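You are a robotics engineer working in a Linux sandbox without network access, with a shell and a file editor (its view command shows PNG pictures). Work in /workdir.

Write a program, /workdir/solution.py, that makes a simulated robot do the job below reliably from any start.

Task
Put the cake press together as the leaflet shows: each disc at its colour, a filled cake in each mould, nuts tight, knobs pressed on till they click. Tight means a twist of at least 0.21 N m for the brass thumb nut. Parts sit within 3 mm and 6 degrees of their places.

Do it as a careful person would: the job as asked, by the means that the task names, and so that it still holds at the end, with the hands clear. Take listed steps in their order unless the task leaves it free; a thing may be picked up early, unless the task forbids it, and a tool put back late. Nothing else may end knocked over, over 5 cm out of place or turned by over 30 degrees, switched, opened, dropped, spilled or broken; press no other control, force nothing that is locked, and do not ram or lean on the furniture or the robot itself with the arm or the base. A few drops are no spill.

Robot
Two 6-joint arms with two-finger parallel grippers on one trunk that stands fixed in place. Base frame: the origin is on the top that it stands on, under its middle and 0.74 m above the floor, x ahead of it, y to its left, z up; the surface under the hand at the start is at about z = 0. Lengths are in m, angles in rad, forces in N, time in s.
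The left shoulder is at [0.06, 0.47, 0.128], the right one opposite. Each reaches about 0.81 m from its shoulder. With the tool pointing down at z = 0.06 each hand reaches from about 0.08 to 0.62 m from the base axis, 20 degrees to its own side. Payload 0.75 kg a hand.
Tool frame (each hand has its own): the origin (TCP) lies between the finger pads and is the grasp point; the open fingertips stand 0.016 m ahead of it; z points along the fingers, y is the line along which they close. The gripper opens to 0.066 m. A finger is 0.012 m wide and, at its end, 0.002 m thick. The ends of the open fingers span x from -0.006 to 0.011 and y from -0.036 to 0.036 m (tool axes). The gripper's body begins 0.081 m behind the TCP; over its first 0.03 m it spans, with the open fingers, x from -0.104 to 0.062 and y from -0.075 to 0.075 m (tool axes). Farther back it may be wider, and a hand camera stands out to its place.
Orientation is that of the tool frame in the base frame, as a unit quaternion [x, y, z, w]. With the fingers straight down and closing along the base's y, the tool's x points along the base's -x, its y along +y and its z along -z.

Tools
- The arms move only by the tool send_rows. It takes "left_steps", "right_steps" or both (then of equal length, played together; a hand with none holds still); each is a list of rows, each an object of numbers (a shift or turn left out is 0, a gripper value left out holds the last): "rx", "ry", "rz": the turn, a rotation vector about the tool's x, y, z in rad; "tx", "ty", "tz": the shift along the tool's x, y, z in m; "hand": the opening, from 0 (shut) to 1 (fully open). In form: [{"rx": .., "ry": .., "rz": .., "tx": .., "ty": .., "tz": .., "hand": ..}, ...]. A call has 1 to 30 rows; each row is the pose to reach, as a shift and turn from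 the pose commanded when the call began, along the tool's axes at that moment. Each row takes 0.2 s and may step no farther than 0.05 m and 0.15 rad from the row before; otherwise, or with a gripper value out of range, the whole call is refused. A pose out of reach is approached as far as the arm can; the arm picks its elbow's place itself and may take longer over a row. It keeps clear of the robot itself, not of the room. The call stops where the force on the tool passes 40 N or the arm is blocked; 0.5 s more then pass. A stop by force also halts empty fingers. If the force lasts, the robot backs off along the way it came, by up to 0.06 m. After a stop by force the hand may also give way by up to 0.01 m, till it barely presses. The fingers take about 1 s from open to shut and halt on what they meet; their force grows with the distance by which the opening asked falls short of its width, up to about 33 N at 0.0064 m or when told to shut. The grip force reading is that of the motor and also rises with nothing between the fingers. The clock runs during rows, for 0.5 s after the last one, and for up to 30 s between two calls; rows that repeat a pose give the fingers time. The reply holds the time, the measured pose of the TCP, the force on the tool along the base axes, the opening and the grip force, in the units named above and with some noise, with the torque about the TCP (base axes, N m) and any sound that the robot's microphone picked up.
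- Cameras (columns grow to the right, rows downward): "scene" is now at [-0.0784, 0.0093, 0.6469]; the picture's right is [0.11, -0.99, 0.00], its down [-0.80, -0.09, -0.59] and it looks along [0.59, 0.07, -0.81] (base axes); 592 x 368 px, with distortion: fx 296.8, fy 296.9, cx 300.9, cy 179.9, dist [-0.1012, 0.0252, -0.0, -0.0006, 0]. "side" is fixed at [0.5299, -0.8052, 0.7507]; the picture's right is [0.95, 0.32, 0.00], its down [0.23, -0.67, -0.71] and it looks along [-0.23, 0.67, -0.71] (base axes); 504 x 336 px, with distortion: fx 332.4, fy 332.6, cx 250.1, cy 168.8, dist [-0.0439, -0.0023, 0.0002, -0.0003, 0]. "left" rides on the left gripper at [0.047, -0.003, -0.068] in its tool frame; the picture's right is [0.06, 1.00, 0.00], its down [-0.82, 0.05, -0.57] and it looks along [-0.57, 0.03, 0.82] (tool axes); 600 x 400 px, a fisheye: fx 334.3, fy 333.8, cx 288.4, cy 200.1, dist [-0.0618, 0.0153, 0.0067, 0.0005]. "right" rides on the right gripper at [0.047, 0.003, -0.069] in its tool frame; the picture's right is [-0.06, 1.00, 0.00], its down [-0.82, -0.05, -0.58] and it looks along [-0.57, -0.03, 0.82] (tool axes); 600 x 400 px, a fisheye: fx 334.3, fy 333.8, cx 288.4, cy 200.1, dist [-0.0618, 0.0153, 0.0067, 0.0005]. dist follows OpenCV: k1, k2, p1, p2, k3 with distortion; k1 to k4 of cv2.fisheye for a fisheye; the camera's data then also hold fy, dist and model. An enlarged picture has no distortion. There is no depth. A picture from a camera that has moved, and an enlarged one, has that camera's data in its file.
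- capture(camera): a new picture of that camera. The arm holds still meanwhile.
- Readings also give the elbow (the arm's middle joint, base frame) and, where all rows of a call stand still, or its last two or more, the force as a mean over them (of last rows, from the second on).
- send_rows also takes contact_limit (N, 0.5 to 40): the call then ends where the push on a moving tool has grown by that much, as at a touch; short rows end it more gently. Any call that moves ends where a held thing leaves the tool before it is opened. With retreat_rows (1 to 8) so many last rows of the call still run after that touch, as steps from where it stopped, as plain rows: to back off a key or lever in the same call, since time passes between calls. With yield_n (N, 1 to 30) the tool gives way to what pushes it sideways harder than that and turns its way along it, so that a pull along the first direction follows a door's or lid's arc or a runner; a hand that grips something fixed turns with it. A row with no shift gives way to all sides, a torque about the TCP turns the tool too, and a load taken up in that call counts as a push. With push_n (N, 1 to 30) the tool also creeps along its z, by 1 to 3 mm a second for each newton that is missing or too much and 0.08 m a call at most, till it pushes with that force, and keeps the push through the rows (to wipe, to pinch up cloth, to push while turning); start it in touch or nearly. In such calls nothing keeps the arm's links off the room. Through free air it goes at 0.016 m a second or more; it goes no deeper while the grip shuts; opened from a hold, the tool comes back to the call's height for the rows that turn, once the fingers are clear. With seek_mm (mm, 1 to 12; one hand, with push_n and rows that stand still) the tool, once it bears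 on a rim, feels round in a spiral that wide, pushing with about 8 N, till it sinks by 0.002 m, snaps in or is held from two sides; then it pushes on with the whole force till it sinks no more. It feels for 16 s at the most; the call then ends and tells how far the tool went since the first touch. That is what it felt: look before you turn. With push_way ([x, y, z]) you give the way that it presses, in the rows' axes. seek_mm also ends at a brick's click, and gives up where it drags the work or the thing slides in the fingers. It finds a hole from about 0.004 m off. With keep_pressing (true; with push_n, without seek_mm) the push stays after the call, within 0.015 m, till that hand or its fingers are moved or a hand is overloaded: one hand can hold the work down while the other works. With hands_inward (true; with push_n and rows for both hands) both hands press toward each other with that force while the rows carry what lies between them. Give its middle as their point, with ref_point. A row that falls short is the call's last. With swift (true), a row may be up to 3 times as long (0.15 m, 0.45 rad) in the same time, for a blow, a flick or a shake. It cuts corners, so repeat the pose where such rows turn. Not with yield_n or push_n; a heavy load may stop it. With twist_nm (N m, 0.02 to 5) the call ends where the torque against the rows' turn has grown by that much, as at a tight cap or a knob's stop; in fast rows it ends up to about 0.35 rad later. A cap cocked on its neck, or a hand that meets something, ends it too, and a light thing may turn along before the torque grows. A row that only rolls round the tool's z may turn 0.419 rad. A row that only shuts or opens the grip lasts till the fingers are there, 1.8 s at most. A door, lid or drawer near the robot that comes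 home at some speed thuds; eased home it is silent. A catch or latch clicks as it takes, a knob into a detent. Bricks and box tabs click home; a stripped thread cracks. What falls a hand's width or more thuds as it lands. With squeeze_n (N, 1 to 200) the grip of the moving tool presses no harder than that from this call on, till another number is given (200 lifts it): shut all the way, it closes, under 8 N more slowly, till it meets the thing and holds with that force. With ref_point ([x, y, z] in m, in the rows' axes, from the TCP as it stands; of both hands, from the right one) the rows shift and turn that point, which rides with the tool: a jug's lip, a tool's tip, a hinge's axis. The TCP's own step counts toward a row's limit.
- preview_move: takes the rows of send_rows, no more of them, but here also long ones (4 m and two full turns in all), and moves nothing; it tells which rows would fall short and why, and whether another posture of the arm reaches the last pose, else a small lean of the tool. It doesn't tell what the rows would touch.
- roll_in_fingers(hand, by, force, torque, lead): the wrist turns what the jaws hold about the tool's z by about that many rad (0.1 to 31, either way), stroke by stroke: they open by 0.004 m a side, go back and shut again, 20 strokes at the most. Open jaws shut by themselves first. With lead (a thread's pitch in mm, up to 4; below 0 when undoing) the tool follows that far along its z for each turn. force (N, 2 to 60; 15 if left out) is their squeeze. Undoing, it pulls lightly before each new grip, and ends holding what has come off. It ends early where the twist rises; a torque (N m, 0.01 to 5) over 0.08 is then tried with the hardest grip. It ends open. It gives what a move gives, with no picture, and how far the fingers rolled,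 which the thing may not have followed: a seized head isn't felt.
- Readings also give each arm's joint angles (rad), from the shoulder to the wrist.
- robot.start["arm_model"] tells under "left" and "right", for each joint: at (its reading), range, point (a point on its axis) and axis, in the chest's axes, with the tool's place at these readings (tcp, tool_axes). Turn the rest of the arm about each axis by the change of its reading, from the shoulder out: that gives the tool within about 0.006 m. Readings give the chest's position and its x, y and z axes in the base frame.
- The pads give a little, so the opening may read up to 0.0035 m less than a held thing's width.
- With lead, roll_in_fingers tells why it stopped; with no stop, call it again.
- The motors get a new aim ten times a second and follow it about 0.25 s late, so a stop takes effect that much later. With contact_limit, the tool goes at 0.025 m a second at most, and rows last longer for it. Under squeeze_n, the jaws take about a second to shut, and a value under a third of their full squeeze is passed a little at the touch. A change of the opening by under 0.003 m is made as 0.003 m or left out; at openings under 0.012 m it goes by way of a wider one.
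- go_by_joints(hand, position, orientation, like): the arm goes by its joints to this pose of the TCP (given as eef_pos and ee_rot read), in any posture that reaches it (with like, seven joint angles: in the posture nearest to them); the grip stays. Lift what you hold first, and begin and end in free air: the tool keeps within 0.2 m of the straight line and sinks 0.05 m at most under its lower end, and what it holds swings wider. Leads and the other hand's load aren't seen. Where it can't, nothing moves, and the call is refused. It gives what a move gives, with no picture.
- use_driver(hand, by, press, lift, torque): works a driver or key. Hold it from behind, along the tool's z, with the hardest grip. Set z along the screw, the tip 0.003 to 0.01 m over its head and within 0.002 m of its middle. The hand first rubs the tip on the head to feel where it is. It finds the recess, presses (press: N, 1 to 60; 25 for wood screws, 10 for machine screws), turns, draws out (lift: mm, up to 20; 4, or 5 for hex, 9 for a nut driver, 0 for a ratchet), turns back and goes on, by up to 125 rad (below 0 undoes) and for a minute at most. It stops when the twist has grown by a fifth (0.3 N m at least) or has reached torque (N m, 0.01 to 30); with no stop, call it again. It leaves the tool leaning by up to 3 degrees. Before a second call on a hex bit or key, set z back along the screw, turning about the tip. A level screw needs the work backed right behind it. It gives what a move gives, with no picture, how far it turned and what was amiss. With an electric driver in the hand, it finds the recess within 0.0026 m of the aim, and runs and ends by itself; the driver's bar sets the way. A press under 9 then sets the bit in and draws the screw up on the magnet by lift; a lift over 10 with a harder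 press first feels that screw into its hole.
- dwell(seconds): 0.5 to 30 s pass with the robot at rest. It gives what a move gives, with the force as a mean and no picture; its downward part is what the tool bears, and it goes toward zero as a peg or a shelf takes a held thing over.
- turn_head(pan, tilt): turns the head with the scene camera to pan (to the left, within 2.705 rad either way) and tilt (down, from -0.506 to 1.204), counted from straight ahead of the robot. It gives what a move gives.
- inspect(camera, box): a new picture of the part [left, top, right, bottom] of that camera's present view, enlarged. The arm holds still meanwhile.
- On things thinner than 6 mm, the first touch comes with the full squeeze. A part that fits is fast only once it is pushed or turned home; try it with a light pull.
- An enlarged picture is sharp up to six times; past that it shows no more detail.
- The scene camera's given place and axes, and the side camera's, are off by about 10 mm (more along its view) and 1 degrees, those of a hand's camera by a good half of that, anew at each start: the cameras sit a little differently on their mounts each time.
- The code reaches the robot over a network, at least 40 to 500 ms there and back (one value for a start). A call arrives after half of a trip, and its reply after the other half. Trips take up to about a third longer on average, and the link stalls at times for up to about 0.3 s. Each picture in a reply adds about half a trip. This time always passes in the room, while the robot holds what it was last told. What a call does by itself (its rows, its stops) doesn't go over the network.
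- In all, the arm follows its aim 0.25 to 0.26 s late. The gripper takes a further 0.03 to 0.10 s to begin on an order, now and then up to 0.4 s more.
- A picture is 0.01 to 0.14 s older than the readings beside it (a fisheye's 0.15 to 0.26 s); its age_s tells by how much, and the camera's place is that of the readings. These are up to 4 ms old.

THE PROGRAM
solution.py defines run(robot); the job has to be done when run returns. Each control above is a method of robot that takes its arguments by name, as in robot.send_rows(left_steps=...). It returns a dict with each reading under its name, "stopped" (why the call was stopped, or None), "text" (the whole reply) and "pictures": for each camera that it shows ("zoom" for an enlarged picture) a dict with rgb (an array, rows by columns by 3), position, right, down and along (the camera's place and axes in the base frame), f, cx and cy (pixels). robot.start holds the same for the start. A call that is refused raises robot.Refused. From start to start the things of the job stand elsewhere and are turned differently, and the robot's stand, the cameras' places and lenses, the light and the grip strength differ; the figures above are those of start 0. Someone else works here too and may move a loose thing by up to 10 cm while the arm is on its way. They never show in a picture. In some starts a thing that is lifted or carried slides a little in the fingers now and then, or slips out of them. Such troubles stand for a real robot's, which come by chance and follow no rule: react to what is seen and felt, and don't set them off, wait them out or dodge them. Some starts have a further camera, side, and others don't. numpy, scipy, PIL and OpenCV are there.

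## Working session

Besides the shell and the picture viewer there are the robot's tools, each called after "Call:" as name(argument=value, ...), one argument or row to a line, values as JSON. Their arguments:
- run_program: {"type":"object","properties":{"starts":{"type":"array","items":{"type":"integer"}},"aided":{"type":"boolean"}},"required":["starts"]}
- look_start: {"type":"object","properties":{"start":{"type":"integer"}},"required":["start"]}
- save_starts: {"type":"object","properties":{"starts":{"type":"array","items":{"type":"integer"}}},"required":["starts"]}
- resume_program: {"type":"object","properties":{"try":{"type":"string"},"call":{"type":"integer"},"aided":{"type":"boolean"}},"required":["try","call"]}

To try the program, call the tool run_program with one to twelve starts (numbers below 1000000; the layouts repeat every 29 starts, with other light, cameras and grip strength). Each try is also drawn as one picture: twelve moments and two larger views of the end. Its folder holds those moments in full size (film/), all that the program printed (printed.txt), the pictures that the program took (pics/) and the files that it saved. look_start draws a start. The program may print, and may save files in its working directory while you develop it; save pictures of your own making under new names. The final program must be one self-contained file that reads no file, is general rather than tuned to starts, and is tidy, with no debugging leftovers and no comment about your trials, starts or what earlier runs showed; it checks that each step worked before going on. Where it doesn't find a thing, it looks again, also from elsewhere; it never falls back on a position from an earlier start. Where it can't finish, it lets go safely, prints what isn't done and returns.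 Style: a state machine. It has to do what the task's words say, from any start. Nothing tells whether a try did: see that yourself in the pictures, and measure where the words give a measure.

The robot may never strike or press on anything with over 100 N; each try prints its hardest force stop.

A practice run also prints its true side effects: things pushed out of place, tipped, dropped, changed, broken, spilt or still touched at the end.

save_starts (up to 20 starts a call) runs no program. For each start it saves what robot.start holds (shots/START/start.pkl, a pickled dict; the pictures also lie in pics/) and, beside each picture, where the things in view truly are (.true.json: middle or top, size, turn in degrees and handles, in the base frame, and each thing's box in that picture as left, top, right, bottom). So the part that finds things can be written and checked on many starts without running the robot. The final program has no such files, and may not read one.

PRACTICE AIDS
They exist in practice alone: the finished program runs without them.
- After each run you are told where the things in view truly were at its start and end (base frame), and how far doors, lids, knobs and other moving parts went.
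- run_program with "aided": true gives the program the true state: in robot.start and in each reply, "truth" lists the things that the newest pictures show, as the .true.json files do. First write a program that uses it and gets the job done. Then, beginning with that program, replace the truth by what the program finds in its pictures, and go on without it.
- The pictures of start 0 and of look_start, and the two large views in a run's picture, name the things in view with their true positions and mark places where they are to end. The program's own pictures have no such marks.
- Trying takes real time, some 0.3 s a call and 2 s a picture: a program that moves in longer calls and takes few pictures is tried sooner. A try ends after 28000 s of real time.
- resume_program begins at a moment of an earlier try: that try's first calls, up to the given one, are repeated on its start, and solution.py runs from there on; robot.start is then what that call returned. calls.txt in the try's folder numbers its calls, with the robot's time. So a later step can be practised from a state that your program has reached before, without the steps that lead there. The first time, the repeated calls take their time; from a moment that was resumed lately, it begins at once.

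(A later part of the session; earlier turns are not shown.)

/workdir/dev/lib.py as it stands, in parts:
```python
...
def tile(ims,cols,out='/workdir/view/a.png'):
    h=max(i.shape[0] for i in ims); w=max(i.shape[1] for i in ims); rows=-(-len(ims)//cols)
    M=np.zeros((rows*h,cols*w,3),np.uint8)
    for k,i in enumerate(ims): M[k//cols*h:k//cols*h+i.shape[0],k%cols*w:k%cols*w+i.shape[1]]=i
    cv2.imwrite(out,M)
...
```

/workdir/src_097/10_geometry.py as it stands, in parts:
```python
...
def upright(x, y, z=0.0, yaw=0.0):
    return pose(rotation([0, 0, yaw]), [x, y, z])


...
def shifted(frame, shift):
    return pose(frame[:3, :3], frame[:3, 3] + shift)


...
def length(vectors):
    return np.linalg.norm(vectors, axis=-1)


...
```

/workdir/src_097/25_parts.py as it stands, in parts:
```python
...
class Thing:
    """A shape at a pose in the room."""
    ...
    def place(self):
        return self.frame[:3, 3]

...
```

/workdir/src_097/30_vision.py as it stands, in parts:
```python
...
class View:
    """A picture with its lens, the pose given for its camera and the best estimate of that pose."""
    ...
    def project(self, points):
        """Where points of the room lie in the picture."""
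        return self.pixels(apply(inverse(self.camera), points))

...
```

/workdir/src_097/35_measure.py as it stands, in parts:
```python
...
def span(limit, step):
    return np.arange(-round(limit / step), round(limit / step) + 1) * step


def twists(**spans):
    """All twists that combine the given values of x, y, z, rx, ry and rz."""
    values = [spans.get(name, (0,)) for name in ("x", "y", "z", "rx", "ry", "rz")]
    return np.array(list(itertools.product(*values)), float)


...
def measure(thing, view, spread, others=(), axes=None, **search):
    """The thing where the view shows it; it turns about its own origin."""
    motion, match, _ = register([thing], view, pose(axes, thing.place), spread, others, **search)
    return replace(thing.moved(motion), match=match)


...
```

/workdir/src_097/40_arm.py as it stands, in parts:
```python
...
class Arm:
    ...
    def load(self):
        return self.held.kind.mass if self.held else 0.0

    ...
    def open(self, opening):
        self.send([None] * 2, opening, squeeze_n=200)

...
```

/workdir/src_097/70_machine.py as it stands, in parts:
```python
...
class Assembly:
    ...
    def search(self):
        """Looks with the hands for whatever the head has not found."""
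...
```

View /workdir/view/a.png

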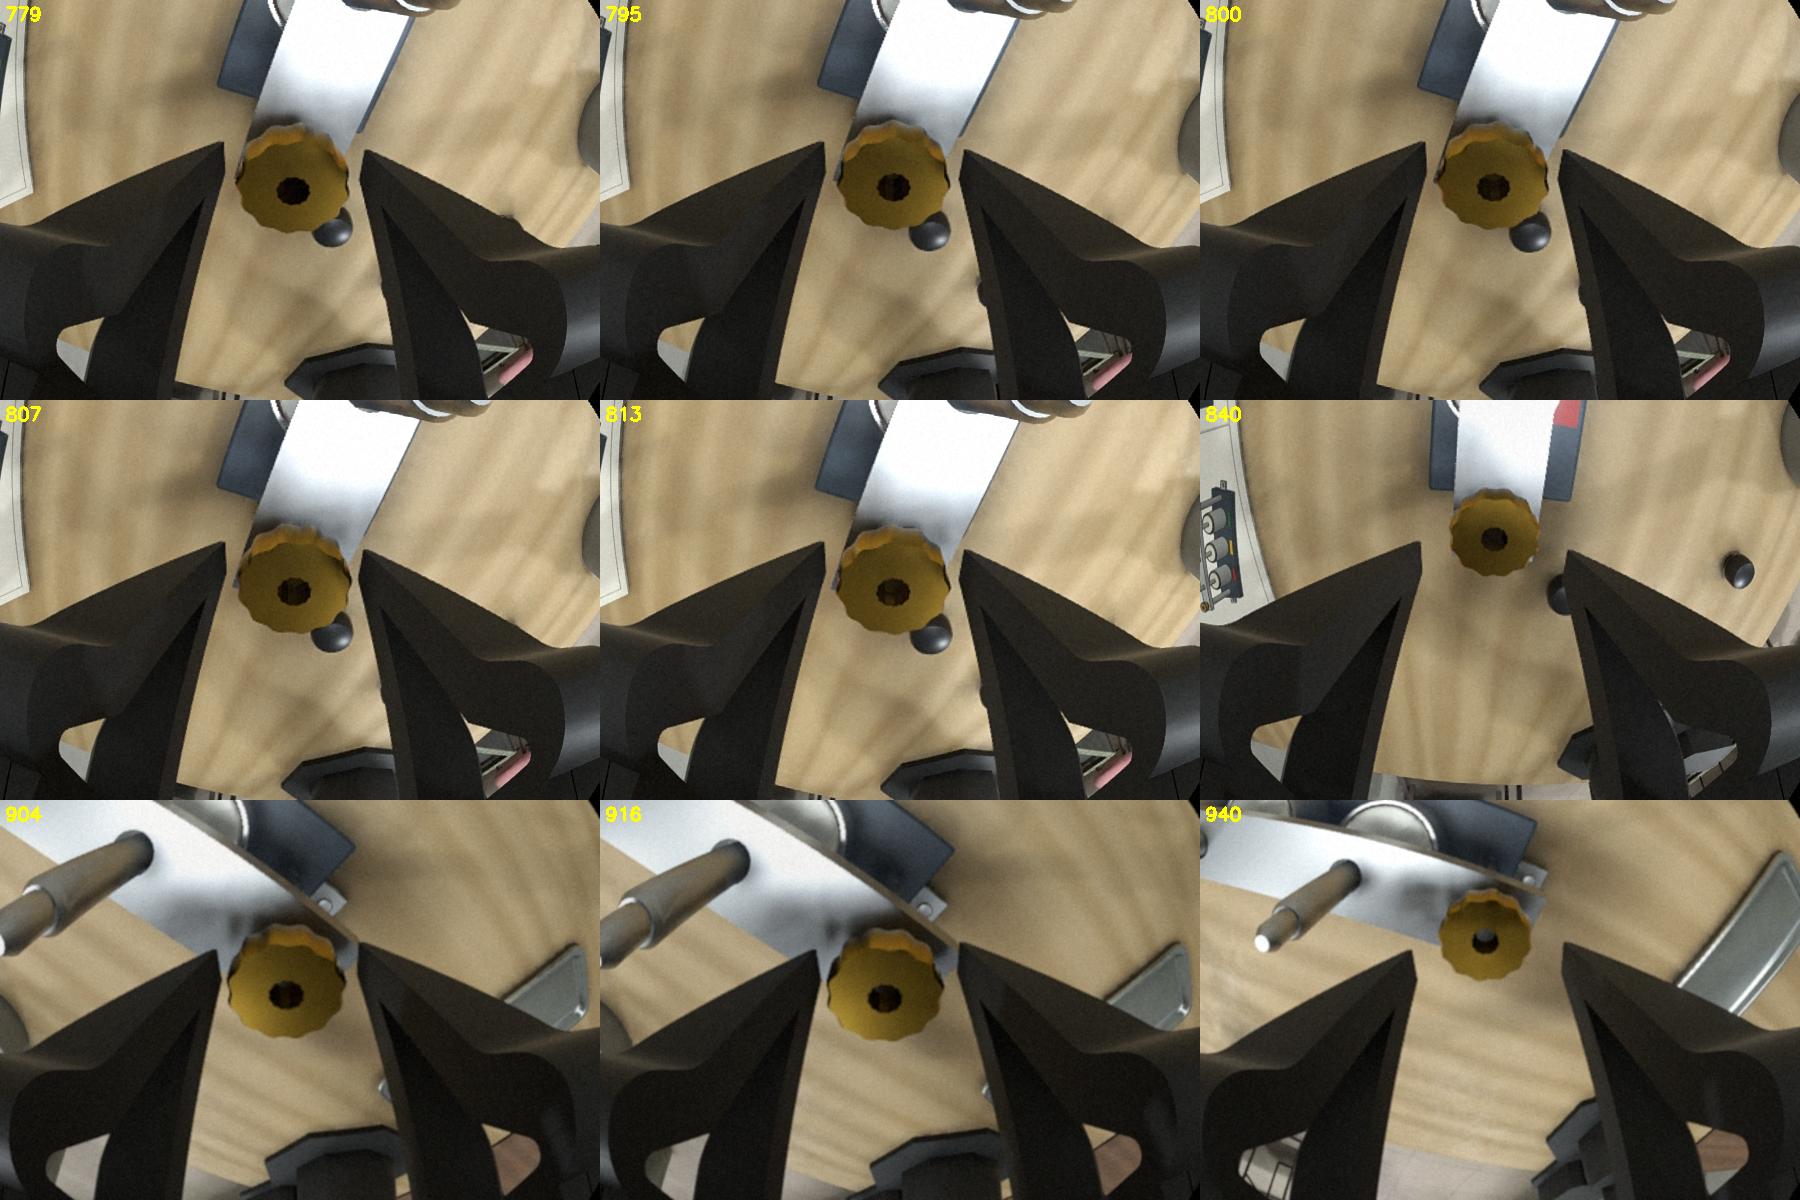

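```bash
cd /workdir && ls runs/080_start181; grep -n "SCREW\|TIGHTEN\|PERCH" -A2 runs/080_start181/log.txt | cut -c1-200 | head -40; for r in runs/065_* runs/066_* runs/080_*; do [ -f $r/log.txt ] && echo "$r: $(grep -h 'TIGHTEN #' $r/log.txt | sed 's/.*part-goal//' | tr '\n' '|')"; done
```

```text
grep: runs/080_start181/log.txt: No such file or directory
```

```bash
cd /workdir && ls runs | tr '\n' ' '; echo; ls -d runs/*/log.txt | tr '\n' ' '; echo; for f in runs/*/log.txt; do grep -l TIGHTEN $f; done | head -30; cat dev/harness.py | head -120; cat dev/lib.py
```

```text
003_start2 004_start2 005_start2 006_start2 006_start31 006_start60 007_start10 007_start2 007_start60 008_start13 008_start21 008_start24 008_start9 009_start9 010_start9 011_start9 012_start9 013_start9 014_start9 015_start9 016_start9 017_start9 018_start9 019_start9 020_start9 021_start9 022_start0 022_start1 022_start3 022_start4 023_start1 024_start1 025_start1 026_start1 027_start1 028_start1 029_start1 030_start11 030_start12 030_start14 030_start16 030_start18 030_start2 030_start21 030_start28 030_start5 030_start6 030_start7 030_start8 031_start12 032_start19 032_start28 033_start19 034_start19 035_start19 036_start19 037_start11 037_start15 037_start17 037_start20 037_start22 037_start23 037_start25 037_start26 037_start27 037_start28 038_start19 038_start26 038_start28 039_start15 040_start15 041_start19 042_start19 043_start17 044_start17 045_start17 046_start25 047_start25 048_start25 049_start25 050_start101 051_start101 052_start25 053_start25 054_start25 055_start25 056_start25 057_start101 057_start15 057_start17 057_start20 057_start22 057_start23 058_start17 058_start2 058_start20 058_start23 058_start25 058_start27 059_start0 059_start1 059_start3 059_start4 084_start193 084_start194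 084_start195 084_start196 084_start197 084_start198 084_start199 084_start200 084_start201 084_start202 084_start203 084_start204 085_start197 085_start200 086_start197 087_start0 088_start0 089_start197 090_start200 091_start205 091_start206 091_start207 091_start208 091_start209 091_start210 091_start211 091_start212 091_start213 091_start214 091_start215 091_start216 092_start205 092_start209 093_start209 094_start209 095_start209 096_start209 097_start217 097_start218 097_start219 097_start220 097_start221 097_start222 097_start223 097_start224 097_start225 097_start226 097_start227 097_start228 098_start229 098_start230 098_start231 098_start232 098_start233 098_start234 098_start235 098_start236 098_start237 098_start238 098_start239 098_start240 
runs/009_start9/log.txt runs/010_start9/log.txt runs/011_start9/log.txt runs/012_start9/log.txt runs/013_start9/log.txt runs/014_start9/log.txt runs/015_start9/log.txt runs/016_start9/log.txt runs/017_start9/log.txt runs/019_start9/log.txt runs/020_start9/log.txt runs/021_start9/log.txt runs/022_start0/log.txt runs/022_start1/log.txt runs/022_start3/log.txt runs/022_start4/log.txt runs/023_start1/log.txt runs/024_start1/log.txt runs/025_start1/log.txt runs/026_start1/log.txt runs/027_start1/log.txt runs/028_start1/log.txt runs/029_start1/log.txt runs/030_start11/log.txt runs/030_start12/log.txt runs/030_start14/log.txt runs/030_start16/log.txt runs/030_start18/log.txt runs/030_start2/log.txt runs/030_start21/log.txt runs/030_start28/log.txt runs/030_start5/log.txt runs/030_start6/log.txt runs/030_start7/log.txt runs/030_start8/log.txt runs/031_start12/log.txt runs/032_start19/log.txt runs/032_start28/log.txt runs/033_start19/log.txt runs/034_start19/log.txt runs/035_start19/log.txt runs/036_start19/log.txt runs/037_start11/log.txt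 runs/037_start15/log.txt runs/037_start17/log.txt runs/037_start20/log.txt runs/037_start22/log.txt runs/037_start23/log.txt runs/037_start25/log.txt runs/037_start26/log.txt runs/037_start27/log.txt runs/037_start28/log.txt runs/038_start19/log.txt runs/038_start26/log.txt runs/038_start28/log.txt runs/039_start15/log.txt runs/040_start15/log.txt runs/041_start19/log.txt runs/042_start19/log.txt runs/043_start17/log.txt runs/044_start17/log.txt runs/045_start17/log.txt runs/046_start25/log.txt runs/047_start25/log.txt runs/048_start25/log.txt runs/049_start25/log.txt runs/052_start25/log.txt runs/085_start197/log.txt runs/085_start200/log.txt runs/087_start0/log.txt runs/088_start0/log.txt runs/089_start197/log.txt runs/090_start200/log.txt runs/092_start205/log.txt runs/092_start209/log.txt runs/093_start209/log.txt runs/094_start209/log.txt runs/095_start209/log.txt runs/096_start209/log.txt 
runs/024_start1/log.txt
runs/030_start14/log.txt
runs/030_start16/log.txt
runs/030_start18/log.txt
runs/030_start5/log.txt
runs/030_start6/log.txt
runs/030_start7/log.txt
runs/030_start8/log.txt
runs/033_start19/log.txt
runs/037_start11/log.txt
runs/037_start15/log.txt
runs/037_start20/log.txt
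runs/037_start25/log.txt
runs/037_start26/log.txt
runs/037_start27/log.txt
runs/037_start28/log.txt
runs/085_start197/log.txt
runs/085_start200/log.txt
"""Development wrapper: log.txt, overlays (ov/), checkpoints (ck/NCALL_STATE.pkl)."""
import sys; sys.path.insert(0,'/workdir/dev')
import lib,io,traceback
from lib import *
CONST={k:v for k,v in vars(lib).items() if isinstance(v,(Kind,Shape))}
CONST.update({k.name+'.shape':k.shape for k in KINDS})
LEVELS={}
class P(pickle.Pickler):
    def persistent_id(s,o):
        if isinstance(o,Spy): return 'robot'
        if isinstance(o,lib.State): return 'State.'+o.name
        if isinstance(o,np.ndarray) and o.ndim==3 and o.shape[0]>800 and o.min()<0:
            f=LEVELS.get(id(o))
            if not f: f=LEVELS[id(o)]='/workdir/view/levels_%d.npy'%time.time_ns(); np.save(f,o.astype(np.float16))
            return f
        for k,v in CONST.items():
            if v is o: return k
class U(pickle.Unpickler):
    robot=None
    def persistent_load(s,k):
        if k.endswith('.npy'):
            if k not in LEVELS: LEVELS[k]=np.load(k).astype(np.float32); LEVELS[id(LEVELS[k])]=k
            return LEVELS[k]
        return s.robot if k=='robot' else lib.State[k[6:]] if k.startswith('State.') else CONST[k]
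def save(o,f): P(open(f,'wb')).dump(o)
def load(f,robot=None): u=U(open(f,'rb')); u.robot=robot; return u.load()
LOGF=None
def log(*a):
    print(*a,file=LOGF or sys.stdout,flush=True)
def f1(v): return '['+' '.join('%.1f'%x for x in np.ravel(v))+']'
KNOWN=('stops so far','clock','left_','right_','chest','head pan','left joints','right joints')
class Spy:
    def __init__(s,robot,n=0): s.r=robot; s.n=n; s.start=robot.start; s.Refused=robot.Refused; s.clock=0; s.truth=None; s.replies=[]
    def __getattr__(s,name):
        def call(**kw):
            r=getattr(s.r,name)(**kw); s.n+=name!='preview_move'; s.clock=r.get('clock',s.clock); s.last=r
            if r.get('truth') and r.get('pictures'): s.truth=r['truth']
            s.replies.append((s.n,name,kw,{k:v for k,v in r.items() if k!='pictures'}))
            if name not in('capture','inspect'):
                x=[l for l in r['text'].split('\n') if l.strip() and not l.startswith(KNOWN)]
                if x: log('    #%d %s:'%(s.n,name),' / '.join(x)[:600])
            return r
        return call
_reg=lib.register; NOV=[0]
def register(things,view,pivot,spread,others=(),trials=None,blur=2.0,tries=1):
    r=_reg(things,view,pivot,spread,others,trials,blur,tries)
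    if view.size[0]<1000 and LOGF and not QUIET[0] and sys._getframe(1).f_code.co_name!='best_rest':
        NOV[0]+=1; t=things[0]; name=t.kind.name if t.kind else 'plate' if len(things)==1 else 'all'
        log('    ov%d %s %s m=%.2f'%(NOV[0],sys._getframe(2 if sys._getframe(1).f_code.co_name=='measure' else 1).f_code.co_name,name,r[1]),f1(difference(inverse(pivot)@r[0]@pivot,np.eye(4))*1000))
        cv2.imwrite('ov/%d.jpg'%NOV[0],overlay(things,view,r[0],others))
        v=object.__new__(View); v.__dict__.update(view.__dict__,_directions={},rgb=view.rgb.astype(np.float16))
        save((things,v,pivot,spread,others,trials,blur,tries),'ov/%d.pkl'%NOV[0])
    return r
QUIET=[False]
def loadov(f):
    a=list(load(f)); a[1].rgb=a[1].rgb.astype(np.float32); return a
def overlay(things,view,motion,others,sc=1):
    mv=[t.moved(motion) for t in things]; oth=[o for o in others if o not in things]
    e=np.vstack([visible_edges(t,view,mv+oth) for t in mv])
    return draw(view,[Outline(view,e[:,:3],e[:,3:],lambda x:inverse(view.camera))],0,sc)
lib.register=register
def begin(robot,ck=None):
    global LOGF
    LOGF=open('log.txt','w')
    for d in('ov','ck'):
        t='/tmp/dev_runs/%s_%d/%s'%(os.path.basename(os.getcwd()),time.time(),d); os.makedirs(t,exist_ok=True); os.symlink(t,d)
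    if ck:
        spy=Spy(robot,int(os.path.basename(ck).split('_')[0])); A,spy.start=load(ck,spy)
        upgrade(A)
        for k,v in dict(failures=Counter(),nudges=0,tight=False,unchecked=set()).items(): A.__dict__.setdefault(k,v)
    else: spy=Spy(robot); A=Assembly(spy)
    return A,spy
def go(A,spy,until=lambda A:False):
    try:
        while A.state is not State.DONE and not until(A):
            st=A.state; slim={'pictures':{'scene':spy.start['pictures']['scene']}}
            save((A,slim),'ck/%04d_%s.pkl'%(spy.n,st.name)); t=time.process_time(); n=spy.n
            so=sys.stdout; sys.stdout=buf=io.StringIO()
            try: A.step()
            finally: sys.stdout=so
            if buf.getvalue(): print(buf.getvalue(),end=''); log('!!',buf.getvalue().strip())
            x=''
            if st is State.CHOOSE and A.state is State.APPROACH:
                T=A.transfer; x='%s %d %s %s from %s lean %.0f cost %.1f'%(A.job[0].name,A.job[1],T.pick.arm.hand,'final' if T.final else 'to '+f1(T.goal[:2,3]*1000),f1(T.part.place*1000),180-lean_of(T.pick.tool)/DEG,T.cost)
            elif A.arm and A.arm.held: x='w=%.1f part-goal %s'%(A.arm.opening*1000,f1(((A.arm.tool@A.arm.held.frame)[:3,3]-A.transfer.goal[:3,3])*1000))
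            elif st in(State.VERIFY,State.VERIFY_CAKE): x='part-goal %s tilt %.1f'%(f1((A.transfer.part.place-A.transfer.goal[:3,3])*1000),lean_of(A.transfer.part.frame)/DEG)+' '+truth_near(spy,A.job[0].name,A.transfer.goal[:3,3]+A.job[0].height/2*UP)
            log('%s%s #%d t=%.0f cpu=%.1f'%('' if st is State.CHOOSE else '  ',st.name,n,spy.clock,time.process_time()-t),x)
        save((A,{'pictures':{'scene':spy.start['pictures']['scene']}}),'ck/%04d_END.pkl'%spy.n)
    except Exception: log(traceback.format_exc()); print(traceback.format_exc()[-600:])
    pickle.dump(spy.replies,open('replies.pkl','wb'))
def rundir(n): return sorted(glob.glob('/workdir/runs/%s*'%n.rstrip('/')))[0]
def picture(run,n):
    f=[f for f in glob.glob(rundir(run)+'/pics/%03d_*.json'%n) if 'true' not in f][0]
    d=json.load(open(f)); d['rgb']=cv2.imread(f[:-4]+'png')[...,::-1]; return d
def replies(run): return {n:(name,kw,r) for n,name,kw,r in pickle.load(open(rundir(run)+'/replies.pkl','rb'))}
class Replay:
    """Feeds the zoom pictures of a run, from call n on."""
    def __init__(s,run,n=0):
        s.run=run; s.ns=sorted(int(os.path.basename(f).split('_')[0]) for f in glob.glob(rundir(run)+'/pics/*zoom*.png')); s.ns=[k for k in s.ns if k>n]
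        s.start={'pictures':{'scene':dict(json.load(open('/workdir/start0/pics/000_scene.json')),rgb=np.zeros((368,592,3)))}}
    def inspect(s,**kw): return {'pictures':{'zoom':picture(s.run,s.ns.pop(0))}}
def showplan(plan,things,out='/workdir/view/a.png',sc=1):
    im=overlay(things,plan,np.eye(4),[]); cv2.imwrite(out,cv2.resize(im,None,fx=sc,fy=sc,interpolation=cv2.INTER_AREA))
def truth_near(spy,name,near):
    T=spy.truth['things'] if isinstance(spy.truth,dict) else spy.truth or []
    c=sorted([t for t in T if name in t['name']],key=lambda t:length(np.array(t['centre'])-near))
    return 'TRUE %s tilt %s'%(f1((np.array(c[0]['centre'])-near)*1000),c[0]['tilt']) if c else ''
def upgrade(A):
    if A.transfer: A.transfer.__dict__.setdefault('grip',Grip(A.transfer.part.kind,getattr(A.transfer,'lean',0.0)))
    for a in A.arms: a.__dict__.setdefault('clicked',False)
    A.bench.__dict__.setdefault('first_levels',None); A.bench.__dict__.setdefault('ghosts',[])
    if not any(t.shape is MAST for t in A.bench.furniture): A.bench.furniture.append(Thing(MAST,MAST_POSE))
    return A
def ckpt(run,pat): return upgrade(load(sorted(glob.glob('/workdir/runs/%s/ck/*%s*'%(run,pat)))[0])[0])
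def at_job(run,job):
    for f in sorted(glob.glob('/workdir/runs/%s/ck/*CHOOSE*'%run)):
        A=load(f)[0]
        if len(A.bench.seated)==JOBS.index(job): return upgrade(A)
def pic_of_call(run,call):
    R=replies(run); ns=sorted({int(os.path.basename(f).split('_')[0]) for f in glob.glob(rundir(run)+'/pics/*.png')}-{0})
import glob,pickle,json,sys,os,time
for _f in sorted(glob.glob('/workdir/src/*.py')): exec(compile(open(_f).read(),_f,'exec'))
np.set_printoptions(precision=2,suppress=True,linewidth=200)
def draw(view,outs,x,sc=2):
    im=cv2.resize(np.clip(view.rgb,0,255).astype(np.uint8)[...,::-1],None,fx=sc,fy=sc,interpolation=cv2.INTER_CUBIC)
    for o in outs:
        if o.view is not view or not len(o.points): continue
        for p,m in zip(o.pixels(x),o.matched(x)):
            cv2.circle(im,tuple(np.round(((p+.5)*sc-.5)*8).astype(int).tolist()),7,(0,255,0) if m else (0,0,255),-1,cv2.LINE_AA,3)
    return im
def tile(ims,cols,out='/workdir/view/a.png'):
    h=max(i.shape[0] for i in ims); w=max(i.shape[1] for i in ims); rows=-(-len(ims)//cols)
    M=np.zeros((rows*h,cols*w,3),np.uint8)
    for k,i in enumerate(ims): M[k//cols*h:k//cols*h+i.shape[0],k%cols*w:k%cols*w+i.shape[1]]=i
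    cv2.imwrite(out,M)
def lean_of(frame): return float(np.arccos(np.clip(frame[2, 2], -1, 1)))
```

```bash
cd /workdir/dev && cat > nuts.py <<'E'
"""nuts.py RUN start:px,py ...: nut height over the bar in each regrip picture (self-contained runs)"""
from lib import *
import re
def one(run,a):
    s,xy=a.split(':'); px,py=[float(v)*MM for v in xy.split(',')]; d='/workdir/runs/%s_start%s'%(run,s)
    fs=sorted([f for f in glob.glob(d+'/pics/*.json') if re.search(r'\d+_(left|right).json',f)],key=lambda f:int(os.path.basename(f).split('_')[0]))
    plate=Thing(PLATE,upright(px,py)); bar=Thing(BAR.shape,upright(px,py,BAR.seat),BAR)
    out=[]
    for y in POSTS:
        seat=upright(px,py+y*MM,NUT.seat); rows=[]
        for f in fs:
            j=json.load(open(f)); w=np.array(j['position'])-seat[:3,3]
            if not(0.055<w[2]<0.105 and length(w[:2])<0.065): continue
            rows.append((int(os.path.basename(f).split('_')[0]),w[2]))
        out.append(rows)
        print(s,y,' '.join('%d:%.1f'%(n,z*1000) for n,z in rows))
if __name__=='__main__':
    for a in sys.argv[2:]: one(sys.argv[1],a)
E
python nuts.py 098 229:250,-35 230:300,-35 231:300,-35 232:300,-35 233:300,15 234:300,65 235:300,-35 236:300,-35 237:300,-35 238:300,-35 239:250,15 240:250,-85
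```

```text
229 138 357:85.0 377:84.2 706:104.9 708:97.5 720:96.8 726:96.5 731:95.9 736:95.4 744:92.7 749:92.3 756:92.0
229 -138 305:90.2 451:61.7 465:84.7 483:86.0 612:101.4 808:99.9 819:97.4 825:96.2 831:97.3 837:95.6 842:94.0 847:93.5 854:93.4
230 138 387:86.4 405:86.2 804:104.6 806:98.4 817:95.9 822:95.5 827:94.9 832:93.5 839:89.7 844:89.4 850:88.7
230 -138 483:59.1 494:84.7 515:84.4 693:98.8 928:104.6 930:98.0 942:98.2 947:97.5 952:96.2 957:94.9 962:92.5 967:91.3 977:92.5
231 138 403:87.3 425:85.1 562:101.9 566:92.3 752:100.3 763:100.8 770:98.7 776:96.3 781:95.5 787:95.2 792:94.9 800:94.3
231 -138 363:56.4 506:63.5 520:88.4 539:88.7 635:98.0 642:90.0 872:101.4 885:94.0 893:92.4 898:91.3 903:90.4 912:88.7 918:87.7 925:87.0
232 138 251:55.5 400:89.1 417:88.7 793:101.8 806:96.8 811:96.3 817:93.3 824:92.0 829:91.3 835:90.8 842:90.2
232 -138 495:61.7 512:87.1 530:86.6 906:100.5 918:96.9 923:95.7 929:94.5 935:93.5 943:89.9 950:91.1 956:90.7
233 138 345:86.5 364:87.6 511:101.7 515:92.0 732:100.4 744:100.6 749:98.8 756:97.8 761:96.9 766:93.7 773:95.9 780:95.3
233 -138 452:59.1 466:87.6 486:88.2 585:100.3 823:98.0 834:100.2 840:98.2 845:97.6 850:96.4 856:95.2 862:92.4 868:91.9
234 138 337:85.0 356:85.5 505:98.4 722:98.9 734:96.7 739:94.8 744:93.5 750:93.6 755:92.5 762:91.9 769:91.0
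234 -138 438:60.8 453:87.0 473:84.7 607:99.9 612:89.7 815:101.0 827:96.9 832:96.2 840:95.2 846:94.4 851:94.0 856:93.8 863:91.0
235 138 400:88.4 418:90.7 728:99.2 742:99.5 747:98.4 753:94.9 759:97.7 764:97.1 770:96.8 777:94.2
235 -138 204:56.9 363:55.7 499:63.8 502:55.3 511:88.4 530:89.5 626:101.7 856:102.3 868:95.8 873:94.6 880:94.2 886:93.0 891:89.5 899:90.5 908:91.3
236 138 374:83.6 392:84.5 817:104.8 819:98.0 830:97.8 835:97.0 840:96.5 845:95.9 851:95.3 856:94.5 864:91.9
236 -138 316:92.5 477:61.1 489:86.6 508:86.2 512:100.9 514:80.6 623:100.8 962:100.3 973:99.6 978:98.8 983:95.8 989:95.5 995:92.5 1001:94.6 1009:94.0
237 138 500:86.2 525:64.5 530:55.3 546:85.7 566:87.5 981:99.3 992:96.5 997:95.6 1002:94.9 1007:94.2 1013:93.4 1020:90.8 1026:90.6
237 -138 634:81.4 654:56.3 674:82.9 692:81.8 825:104.0 831:93.5 838:90.6 844:99.5 1079:101.2 1082:94.2 1093:98.2 1098:96.9 1103:96.3 1108:94.8 1115:93.1 1121:92.5 1127:91.8
238 138 399:89.9 417:89.1 768:100.9 779:97.8 784:97.2 789:96.5 795:95.9 800:95.8 807:91.9 813:91.6
238 -138 491:59.7 502:86.4 519:85.9 605:97.9 868:104.1 870:97.9 882:99.7 887:98.0 893:95.5 898:93.1 904:92.6 910:91.9 916:91.9
239 138 351:84.6 370:85.0 508:104.8 512:98.3 716:103.6 718:96.5 730:96.7 735:95.5 740:92.0 746:92.7 753:92.2 759:93.3 765:93.3
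239 -138 452:60.5 464:86.9 483:84.3 613:99.8 821:104.4 823:98.7 835:96.2 842:92.8 850:94.3 856:92.8 862:91.3 868:90.5 874:90.4
240 138 247:56.8 761:102.2 775:103.5 781:100.9 788:101.2 793:100.1 798:98.1 804:97.4 810:97.0
240 -138 486:60.2 506:87.9 523:85.9 642:98.2 893:104.8 895:97.9 906:95.8 911:93.4 916:90.3 924:91.1 931:89.3 938:91.3 943:90.7 949:90.8
```

```bash
cd /workdir/dev && cat > nuts.py <<'E'
"""nuts.py RUN start:px,py ...: nut height in each regrip picture, first one taken as 7.5 mm (self-contained runs)"""
from lib import *
import re
def view_of(f):
    j=json.load(open(f)); j['rgb']=cv2.imread(f[:-4]+'png')[...,::-1]; return View(j)
def one(run,a):
    s,xy=a.split(':'); px,py=[float(v)*MM for v in xy.split(',')]; d='/workdir/runs/%s_start%s'%(run,s)
    fs=sorted([f for f in glob.glob(d+'/pics/*.json') if re.search(r'\d+_(left|right).json',f)],key=lambda f:int(os.path.basename(f).split('_')[0]))
    for y in POSTS:
        seat=upright(px,py+y*MM,NUT.seat); rows=[]
        for f in fs:
            j=json.load(open(f)); w=np.array(j['position'])-seat[:3,3]
            if 0.08<w[2]<0.108 and length(w[:2])<0.065: rows.append((int(os.path.basename(f).split('_')[0]),f,np.array(j['right'])))
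        last=rows[-1][2]; rows=[r for r in rows if r[2]@last>0.995 and r[0]>rows[-1][0]-70]
        res=[]; z0=None
        for n,f,_ in rows:
            v=view_of(f)
            if z0 is None:
                guess=Thing(NUT.shape,shifted(seat,0.0075*UP),NUT)
                tr=twists(x=span(0.015,0.0015),y=span(0.015,0.0015),z=span(0.01,0.005),rz=span(12*DEG,12*DEG))
                seen=measure(replace(guess,shape=LOBED_NUT),v,(0.02,0.02,0.02,0.1,0.1,0.5),trials=tr,tries=5)
                z0=seen.place[2]; axis=seen.axis
            else:
                tr=twists(x=span(0.003,0.001),y=span(0.003,0.001),z=span(0.003,0.0015),rz=span(12*DEG,6*DEG))
                seen=measure(seen,v,(0.005,0.005,0.01,0.002,0.002,0.5),trials=tr,tries=4)
            res.append('%d:%.1f(%.2f)'%(n,7.5+(seen.place[2]-z0)*1000,seen.match))
        print(s,y,' '.join(res),flush=True)
if __name__=='__main__':
    for a in sys.argv[2:]: one(sys.argv[1],a)
E
(python nuts.py 098 238:300,-35 229:250,-35 230:300,-35 231:300,-35 232:300,-35 233:300,15 234:300,65 235:300,-35 236:300,-35 237:300,-35 239:250,15 240:250,-85 > /tmp/n98.txt 2>&1 &
python nuts.py 097 217:300,65 218:300,-35 219:250,-85 220:300,-35 221:250,-35 222:300,-35 223:300,65 224:300,-85 225:300,-35 226:250,15 227:300,65 228:300,65 > /tmp/n97.txt 2>&1; wait); cat /tmp/n98.txt /tmp/n97.txt
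```

```text
238 138 779:7.5(0.79) 784:6.5(0.79) 789:5.2(0.79) 795:4.1(0.82) 800:3.2(0.79) 807:2.3(0.79) 813:1.4(0.77)
238 -138 882:7.5(0.78) 887:6.2(0.82) 893:5.0(0.78) 898:3.7(0.72) 904:2.8(0.83) 910:1.8(0.79) 916:1.2(0.76)
229 138 720:7.5(0.82) 726:6.7(0.79) 731:5.5(0.78) 736:4.3(0.75) 744:3.3(0.84) 749:2.5(0.77) 756:1.7(0.76)
229 -138 819:7.5(0.78) 825:6.6(0.75) 831:6.0(0.79) 837:5.0(0.80) 842:3.9(0.79) 847:2.4(0.77) 854:2.1(0.77)
230 138 817:7.5(0.77) 822:6.3(0.76) 827:5.3(0.72) 832:4.1(0.77) 839:3.1(0.77) 844:2.5(0.76) 850:1.2(0.79)
230 -138 942:7.5(0.80) 947:6.2(0.82) 952:5.1(0.81) 957:3.9(0.85) 962:2.8(0.81) 967:2.0(0.81) 977:1.0(0.80)
231 138 763:7.5(0.78) 770:6.5(0.74) 776:5.2(0.74) 781:4.0(0.76) 787:2.7(0.75) 792:1.5(0.78) 800:0.9(0.75)
231 -138 885:7.5(0.77) 893:6.6(0.81) 898:5.2(0.80) 903:3.8(0.80) 912:2.6(0.82) 918:2.0(0.79) 925:0.7(0.77)
232 138 806:7.5(0.76) 811:6.4(0.76) 817:5.4(0.80) 824:4.1(0.80) 829:2.8(0.80) 835:2.0(0.75) 842:1.5(0.75)
232 -138 918:7.5(0.80) 923:6.2(0.82) 929:4.9(0.78) 935:4.1(0.79) 943:2.9(0.79) 950:2.1(0.82) 956:1.1(0.81)
233 138 744:7.5(0.78) 749:6.6(0.78) 756:5.4(0.73) 761:3.9(0.80) 766:2.6(0.76) 773:2.1(0.74) 780:1.7(0.81)
233 -138 834:7.5(0.82) 840:6.2(0.78) 845:5.2(0.78) 850:3.8(0.79) 856:3.0(0.78) 862:2.2(0.78) 868:1.2(0.78)
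234 138 734:7.5(0.80) 739:6.7(0.78) 744:5.8(0.82) 750:4.5(0.82) 755:3.5(0.78) 762:2.5(0.80) 769:1.7(0.82)
234 -138 827:7.5(0.81) 832:6.4(0.80) 840:5.0(0.82) 846:4.0(0.81) 851:2.8(0.76) 856:1.9(0.76) 863:1.1(0.76)
235 138 742:7.5(0.78) 747:6.7(0.77) 753:5.1(0.75) 759:4.0(0.79) 764:2.9(0.78) 770:1.9(0.81) 777:1.3(0.78)
235 -138 868:7.5(0.80) 873:6.3(0.82) 880:5.1(0.78) 886:4.0(0.81) 891:2.7(0.81) 899:2.1(0.81) 908:1.3(0.84)
236 138 830:7.5(0.81) 835:6.5(0.82) 840:5.4(0.83) 845:4.5(0.79) 851:4.0(0.80) 856:2.6(0.75) 864:2.0(0.69)
236 -138 973:7.5(0.82) 978:6.4(0.84) 983:5.2(0.82) 989:4.3(0.84) 995:3.1(0.87) 1001:2.4(0.83) 1009:1.4(0.81)
237 138 992:7.5(0.78) 997:6.2(0.81) 1002:5.3(0.81) 1007:4.1(0.80) 1013:2.8(0.77) 1020:2.0(0.81) 1026:1.4(0.77)
237 -138 1093:7.5(0.78) 1098:6.0(0.79) 1103:5.1(0.75) 1108:3.9(0.77) 1115:2.7(0.72) 1121:2.0(0.75) 1127:1.1(0.79)
239 138 730:7.5(0.80) 735:6.8(0.78) 740:5.6(0.80) 746:4.2(0.78) 753:3.2(0.82) 759:2.4(0.79) 765:1.7(0.78)
239 -138 835:7.5(0.78) 842:5.9(0.83) 850:5.3(0.83) 856:4.2(0.79) 862:3.1(0.80) 868:2.3(0.75) 874:1.3(0.78)
240 138 775:7.5(0.79) 781:5.9(0.73) 788:5.1(0.77) 793:3.8(0.78) 798:2.3(0.78) 804:1.7(0.72) 810:0.7(0.73)
240 -138 906:7.5(0.80) 911:6.5(0.79) 916:5.2(0.82) 924:4.2(0.84) 931:3.0(0.83) 938:2.1(0.80) 943:1.4(0.81) 949:1.5(0.78)
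217 138 805:7.5(0.83) 811:7.0(0.81) 816:5.8(0.81) 822:4.3(0.81) 829:3.4(0.79) 835:2.4(0.80) 841:1.5(0.78)
217 -138 922:7.5(0.80) 928:6.4(0.82) 934:5.6(0.81) 939:4.4(0.80) 946:2.9(0.81) 954:2.5(0.79) 960:1.5(0.76) 967:1.6(0.80)
218 138 716:7.5(0.78) 721:6.3(0.77) 726:5.0(0.81) 731:3.8(0.84) 737:2.9(0.79) 743:2.1(0.77) 748:1.1(0.73) 754:0.7(0.77)
218 -138 828:7.5(0.81) 834:6.4(0.80) 840:5.4(0.80) 845:4.4(0.79) 853:3.1(0.80) 858:1.9(0.79) 867:1.3(0.79)
219 138 764:7.5(0.83) 769:6.7(0.72) 775:5.3(0.81) 780:4.3(0.77) 785:2.6(0.74) 790:2.3(0.73) 798:1.4(0.77)
219 -138 891:7.5(0.79) 900:6.8(0.76) 905:5.5(0.80) 911:4.9(0.73) 917:3.3(0.71) 923:2.2(0.78) 930:1.5(0.81)
220 138 686:7.5(0.78) 691:5.8(0.80) 697:4.4(0.79) 702:3.3(0.76) 707:1.8(0.78) 712:1.4(0.79) 722:0.4(0.76)
220 -138 780:7.5(0.81) 785:6.5(0.79) 790:5.1(0.79) 796:4.1(0.81) 801:2.7(0.78) 806:1.9(0.82) 813:1.1(0.80)
221 138 824:7.5(0.52) 829:3.1(0.75) 834:1.9(0.67) 840:0.5(0.73) 849:-0.4(0.74) 856:-1.3(0.78) 865:-1.8(0.74)
221 -138 952:7.5(0.81) 958:6.2(0.77) 963:5.9(0.84) 968:4.5(0.79) 974:3.1(0.81) 982:1.6(0.77) 988:1.6(0.89)
222 138 753:7.5(0.81) 759:6.2(0.81) 764:5.0(0.79) 769:3.8(0.77) 774:2.8(0.82) 783:1.9(0.79) 790:1.2(0.77)
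222 -138 837:7.5(0.80) 842:6.6(0.80) 847:5.2(0.81) 853:4.0(0.85) 858:2.8(0.80) 863:1.8(0.79) 869:1.3(0.80)
223 138 807:7.5(0.77) 813:6.3(0.80) 819:5.4(0.79) 824:4.6(0.80) 830:3.2(0.79) 835:2.6(0.78) 842:1.7(0.78)
223 -138 894:7.5(0.80) 900:6.3(0.78) 905:5.5(0.83) 911:4.3(0.83) 916:3.3(0.82) 922:2.3(0.80) 928:1.1(0.77)
224 138 759:7.5(0.79) 764:6.1(0.79) 770:4.7(0.75) 776:3.8(0.76) 782:2.6(0.74) 789:1.5(0.77) 795:0.5(0.70)
224 -138 845:7.5(0.78) 850:6.4(0.80) 856:5.2(0.80) 864:3.9(0.83) 870:2.7(0.85) 878:1.8(0.79) 883:1.3(0.78) 890:1.3(0.80)
225 138 740:7.5(0.80) 745:6.4(0.79) 752:4.9(0.72) 757:3.5(0.75) 762:2.4(0.78) 767:1.8(0.79) 774:1.3(0.78)
225 -138 837:7.5(0.82) 842:6.2(0.80) 847:4.8(0.81) 852:4.1(0.78) 861:2.4(0.77) 866:1.7(0.78) 874:1.2(0.81)
226 138 687:7.5(0.79) 693:6.4(0.79) 698:5.5(0.77) 704:4.5(0.79) 711:2.9(0.78) 717:2.4(0.78) 723:1.5(0.74)
226 -138 886:7.5(0.76) 892:7.6(0.77)
227 138 760:7.5(0.78) 765:6.6(0.75) 771:5.4(0.81) 776:4.0(0.76) 782:2.9(0.77) 790:2.1(0.71) 796:1.8(0.76)
227 -138 854:7.5(0.84) 859:6.5(0.84) 864:5.2(0.85) 869:4.3(0.81) 877:3.2(0.83) 885:2.2(0.81) 891:1.3(0.78)
228 138 654:7.5(0.77) 659:6.4(0.78) 664:5.4(0.76) 670:3.8(0.80) 675:2.6(0.80) 681:1.3(0.70) 688:1.0(0.78)
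228 -138 739:7.5(0.81) 745:6.3(0.79) 750:5.0(0.80) 756:3.7(0.81) 761:2.9(0.81) 767:2.1(0.79) 773:1.4(0.78)
```

```bash
cd /workdir/dev && cat > /tmp/late.py <<'E'
import sys; sys.path.insert(0,'/workdir/dev')
from lib import *
import re
ims=[]
for run,s,px,py,n0 in (('098',238,.3,-.035,813),('098',231,.3,-.035,800)):
    d='/workdir/runs/%s_start%s'%(run,s)
    fs=sorted([f for f in glob.glob(d+'/pics/*.json')],key=lambda f:int(os.path.basename(f).split('_')[0]))
    c=np.array([px,py+.138,.123]); k=0
    for f in fs:
        n=int(os.path.basename(f).split('_')[0])
        if n<n0: continue
        j=json.load(open(f)); j['rgb']=cv2.imread(f[:-4]+'png')[...,::-1]; v=View(j); p=v.project(c)
        dist=length(c-v.camera[:3,3])
        if (p>15).all() and (p<v.size-15).all() and (c-v.camera[:3,3])@v.camera[:3,2]>0 and v.focal[0]/dist>1100:
            r=int(max(30,v.focal[0]/dist*0.035)); x,y=np.int32(p)
            im=np.pad(j['rgb'],((r,r),(r,r),(0,0)))[y:y+2*r,x:x+2*r][...,::-1]
            im=cv2.resize(im,(200,200),interpolation=cv2.INTER_CUBIC)
            cv2.putText(im,'%s %s'%(s,os.path.basename(f)[:-5]),(3,14),0,.45,(0,255,255),1); ims.append(im)
    while len(ims)%8: ims.append(0*ims[0])
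tile(ims,8); print(len(ims))
E
python /tmp/late.py
```

```text
48
```

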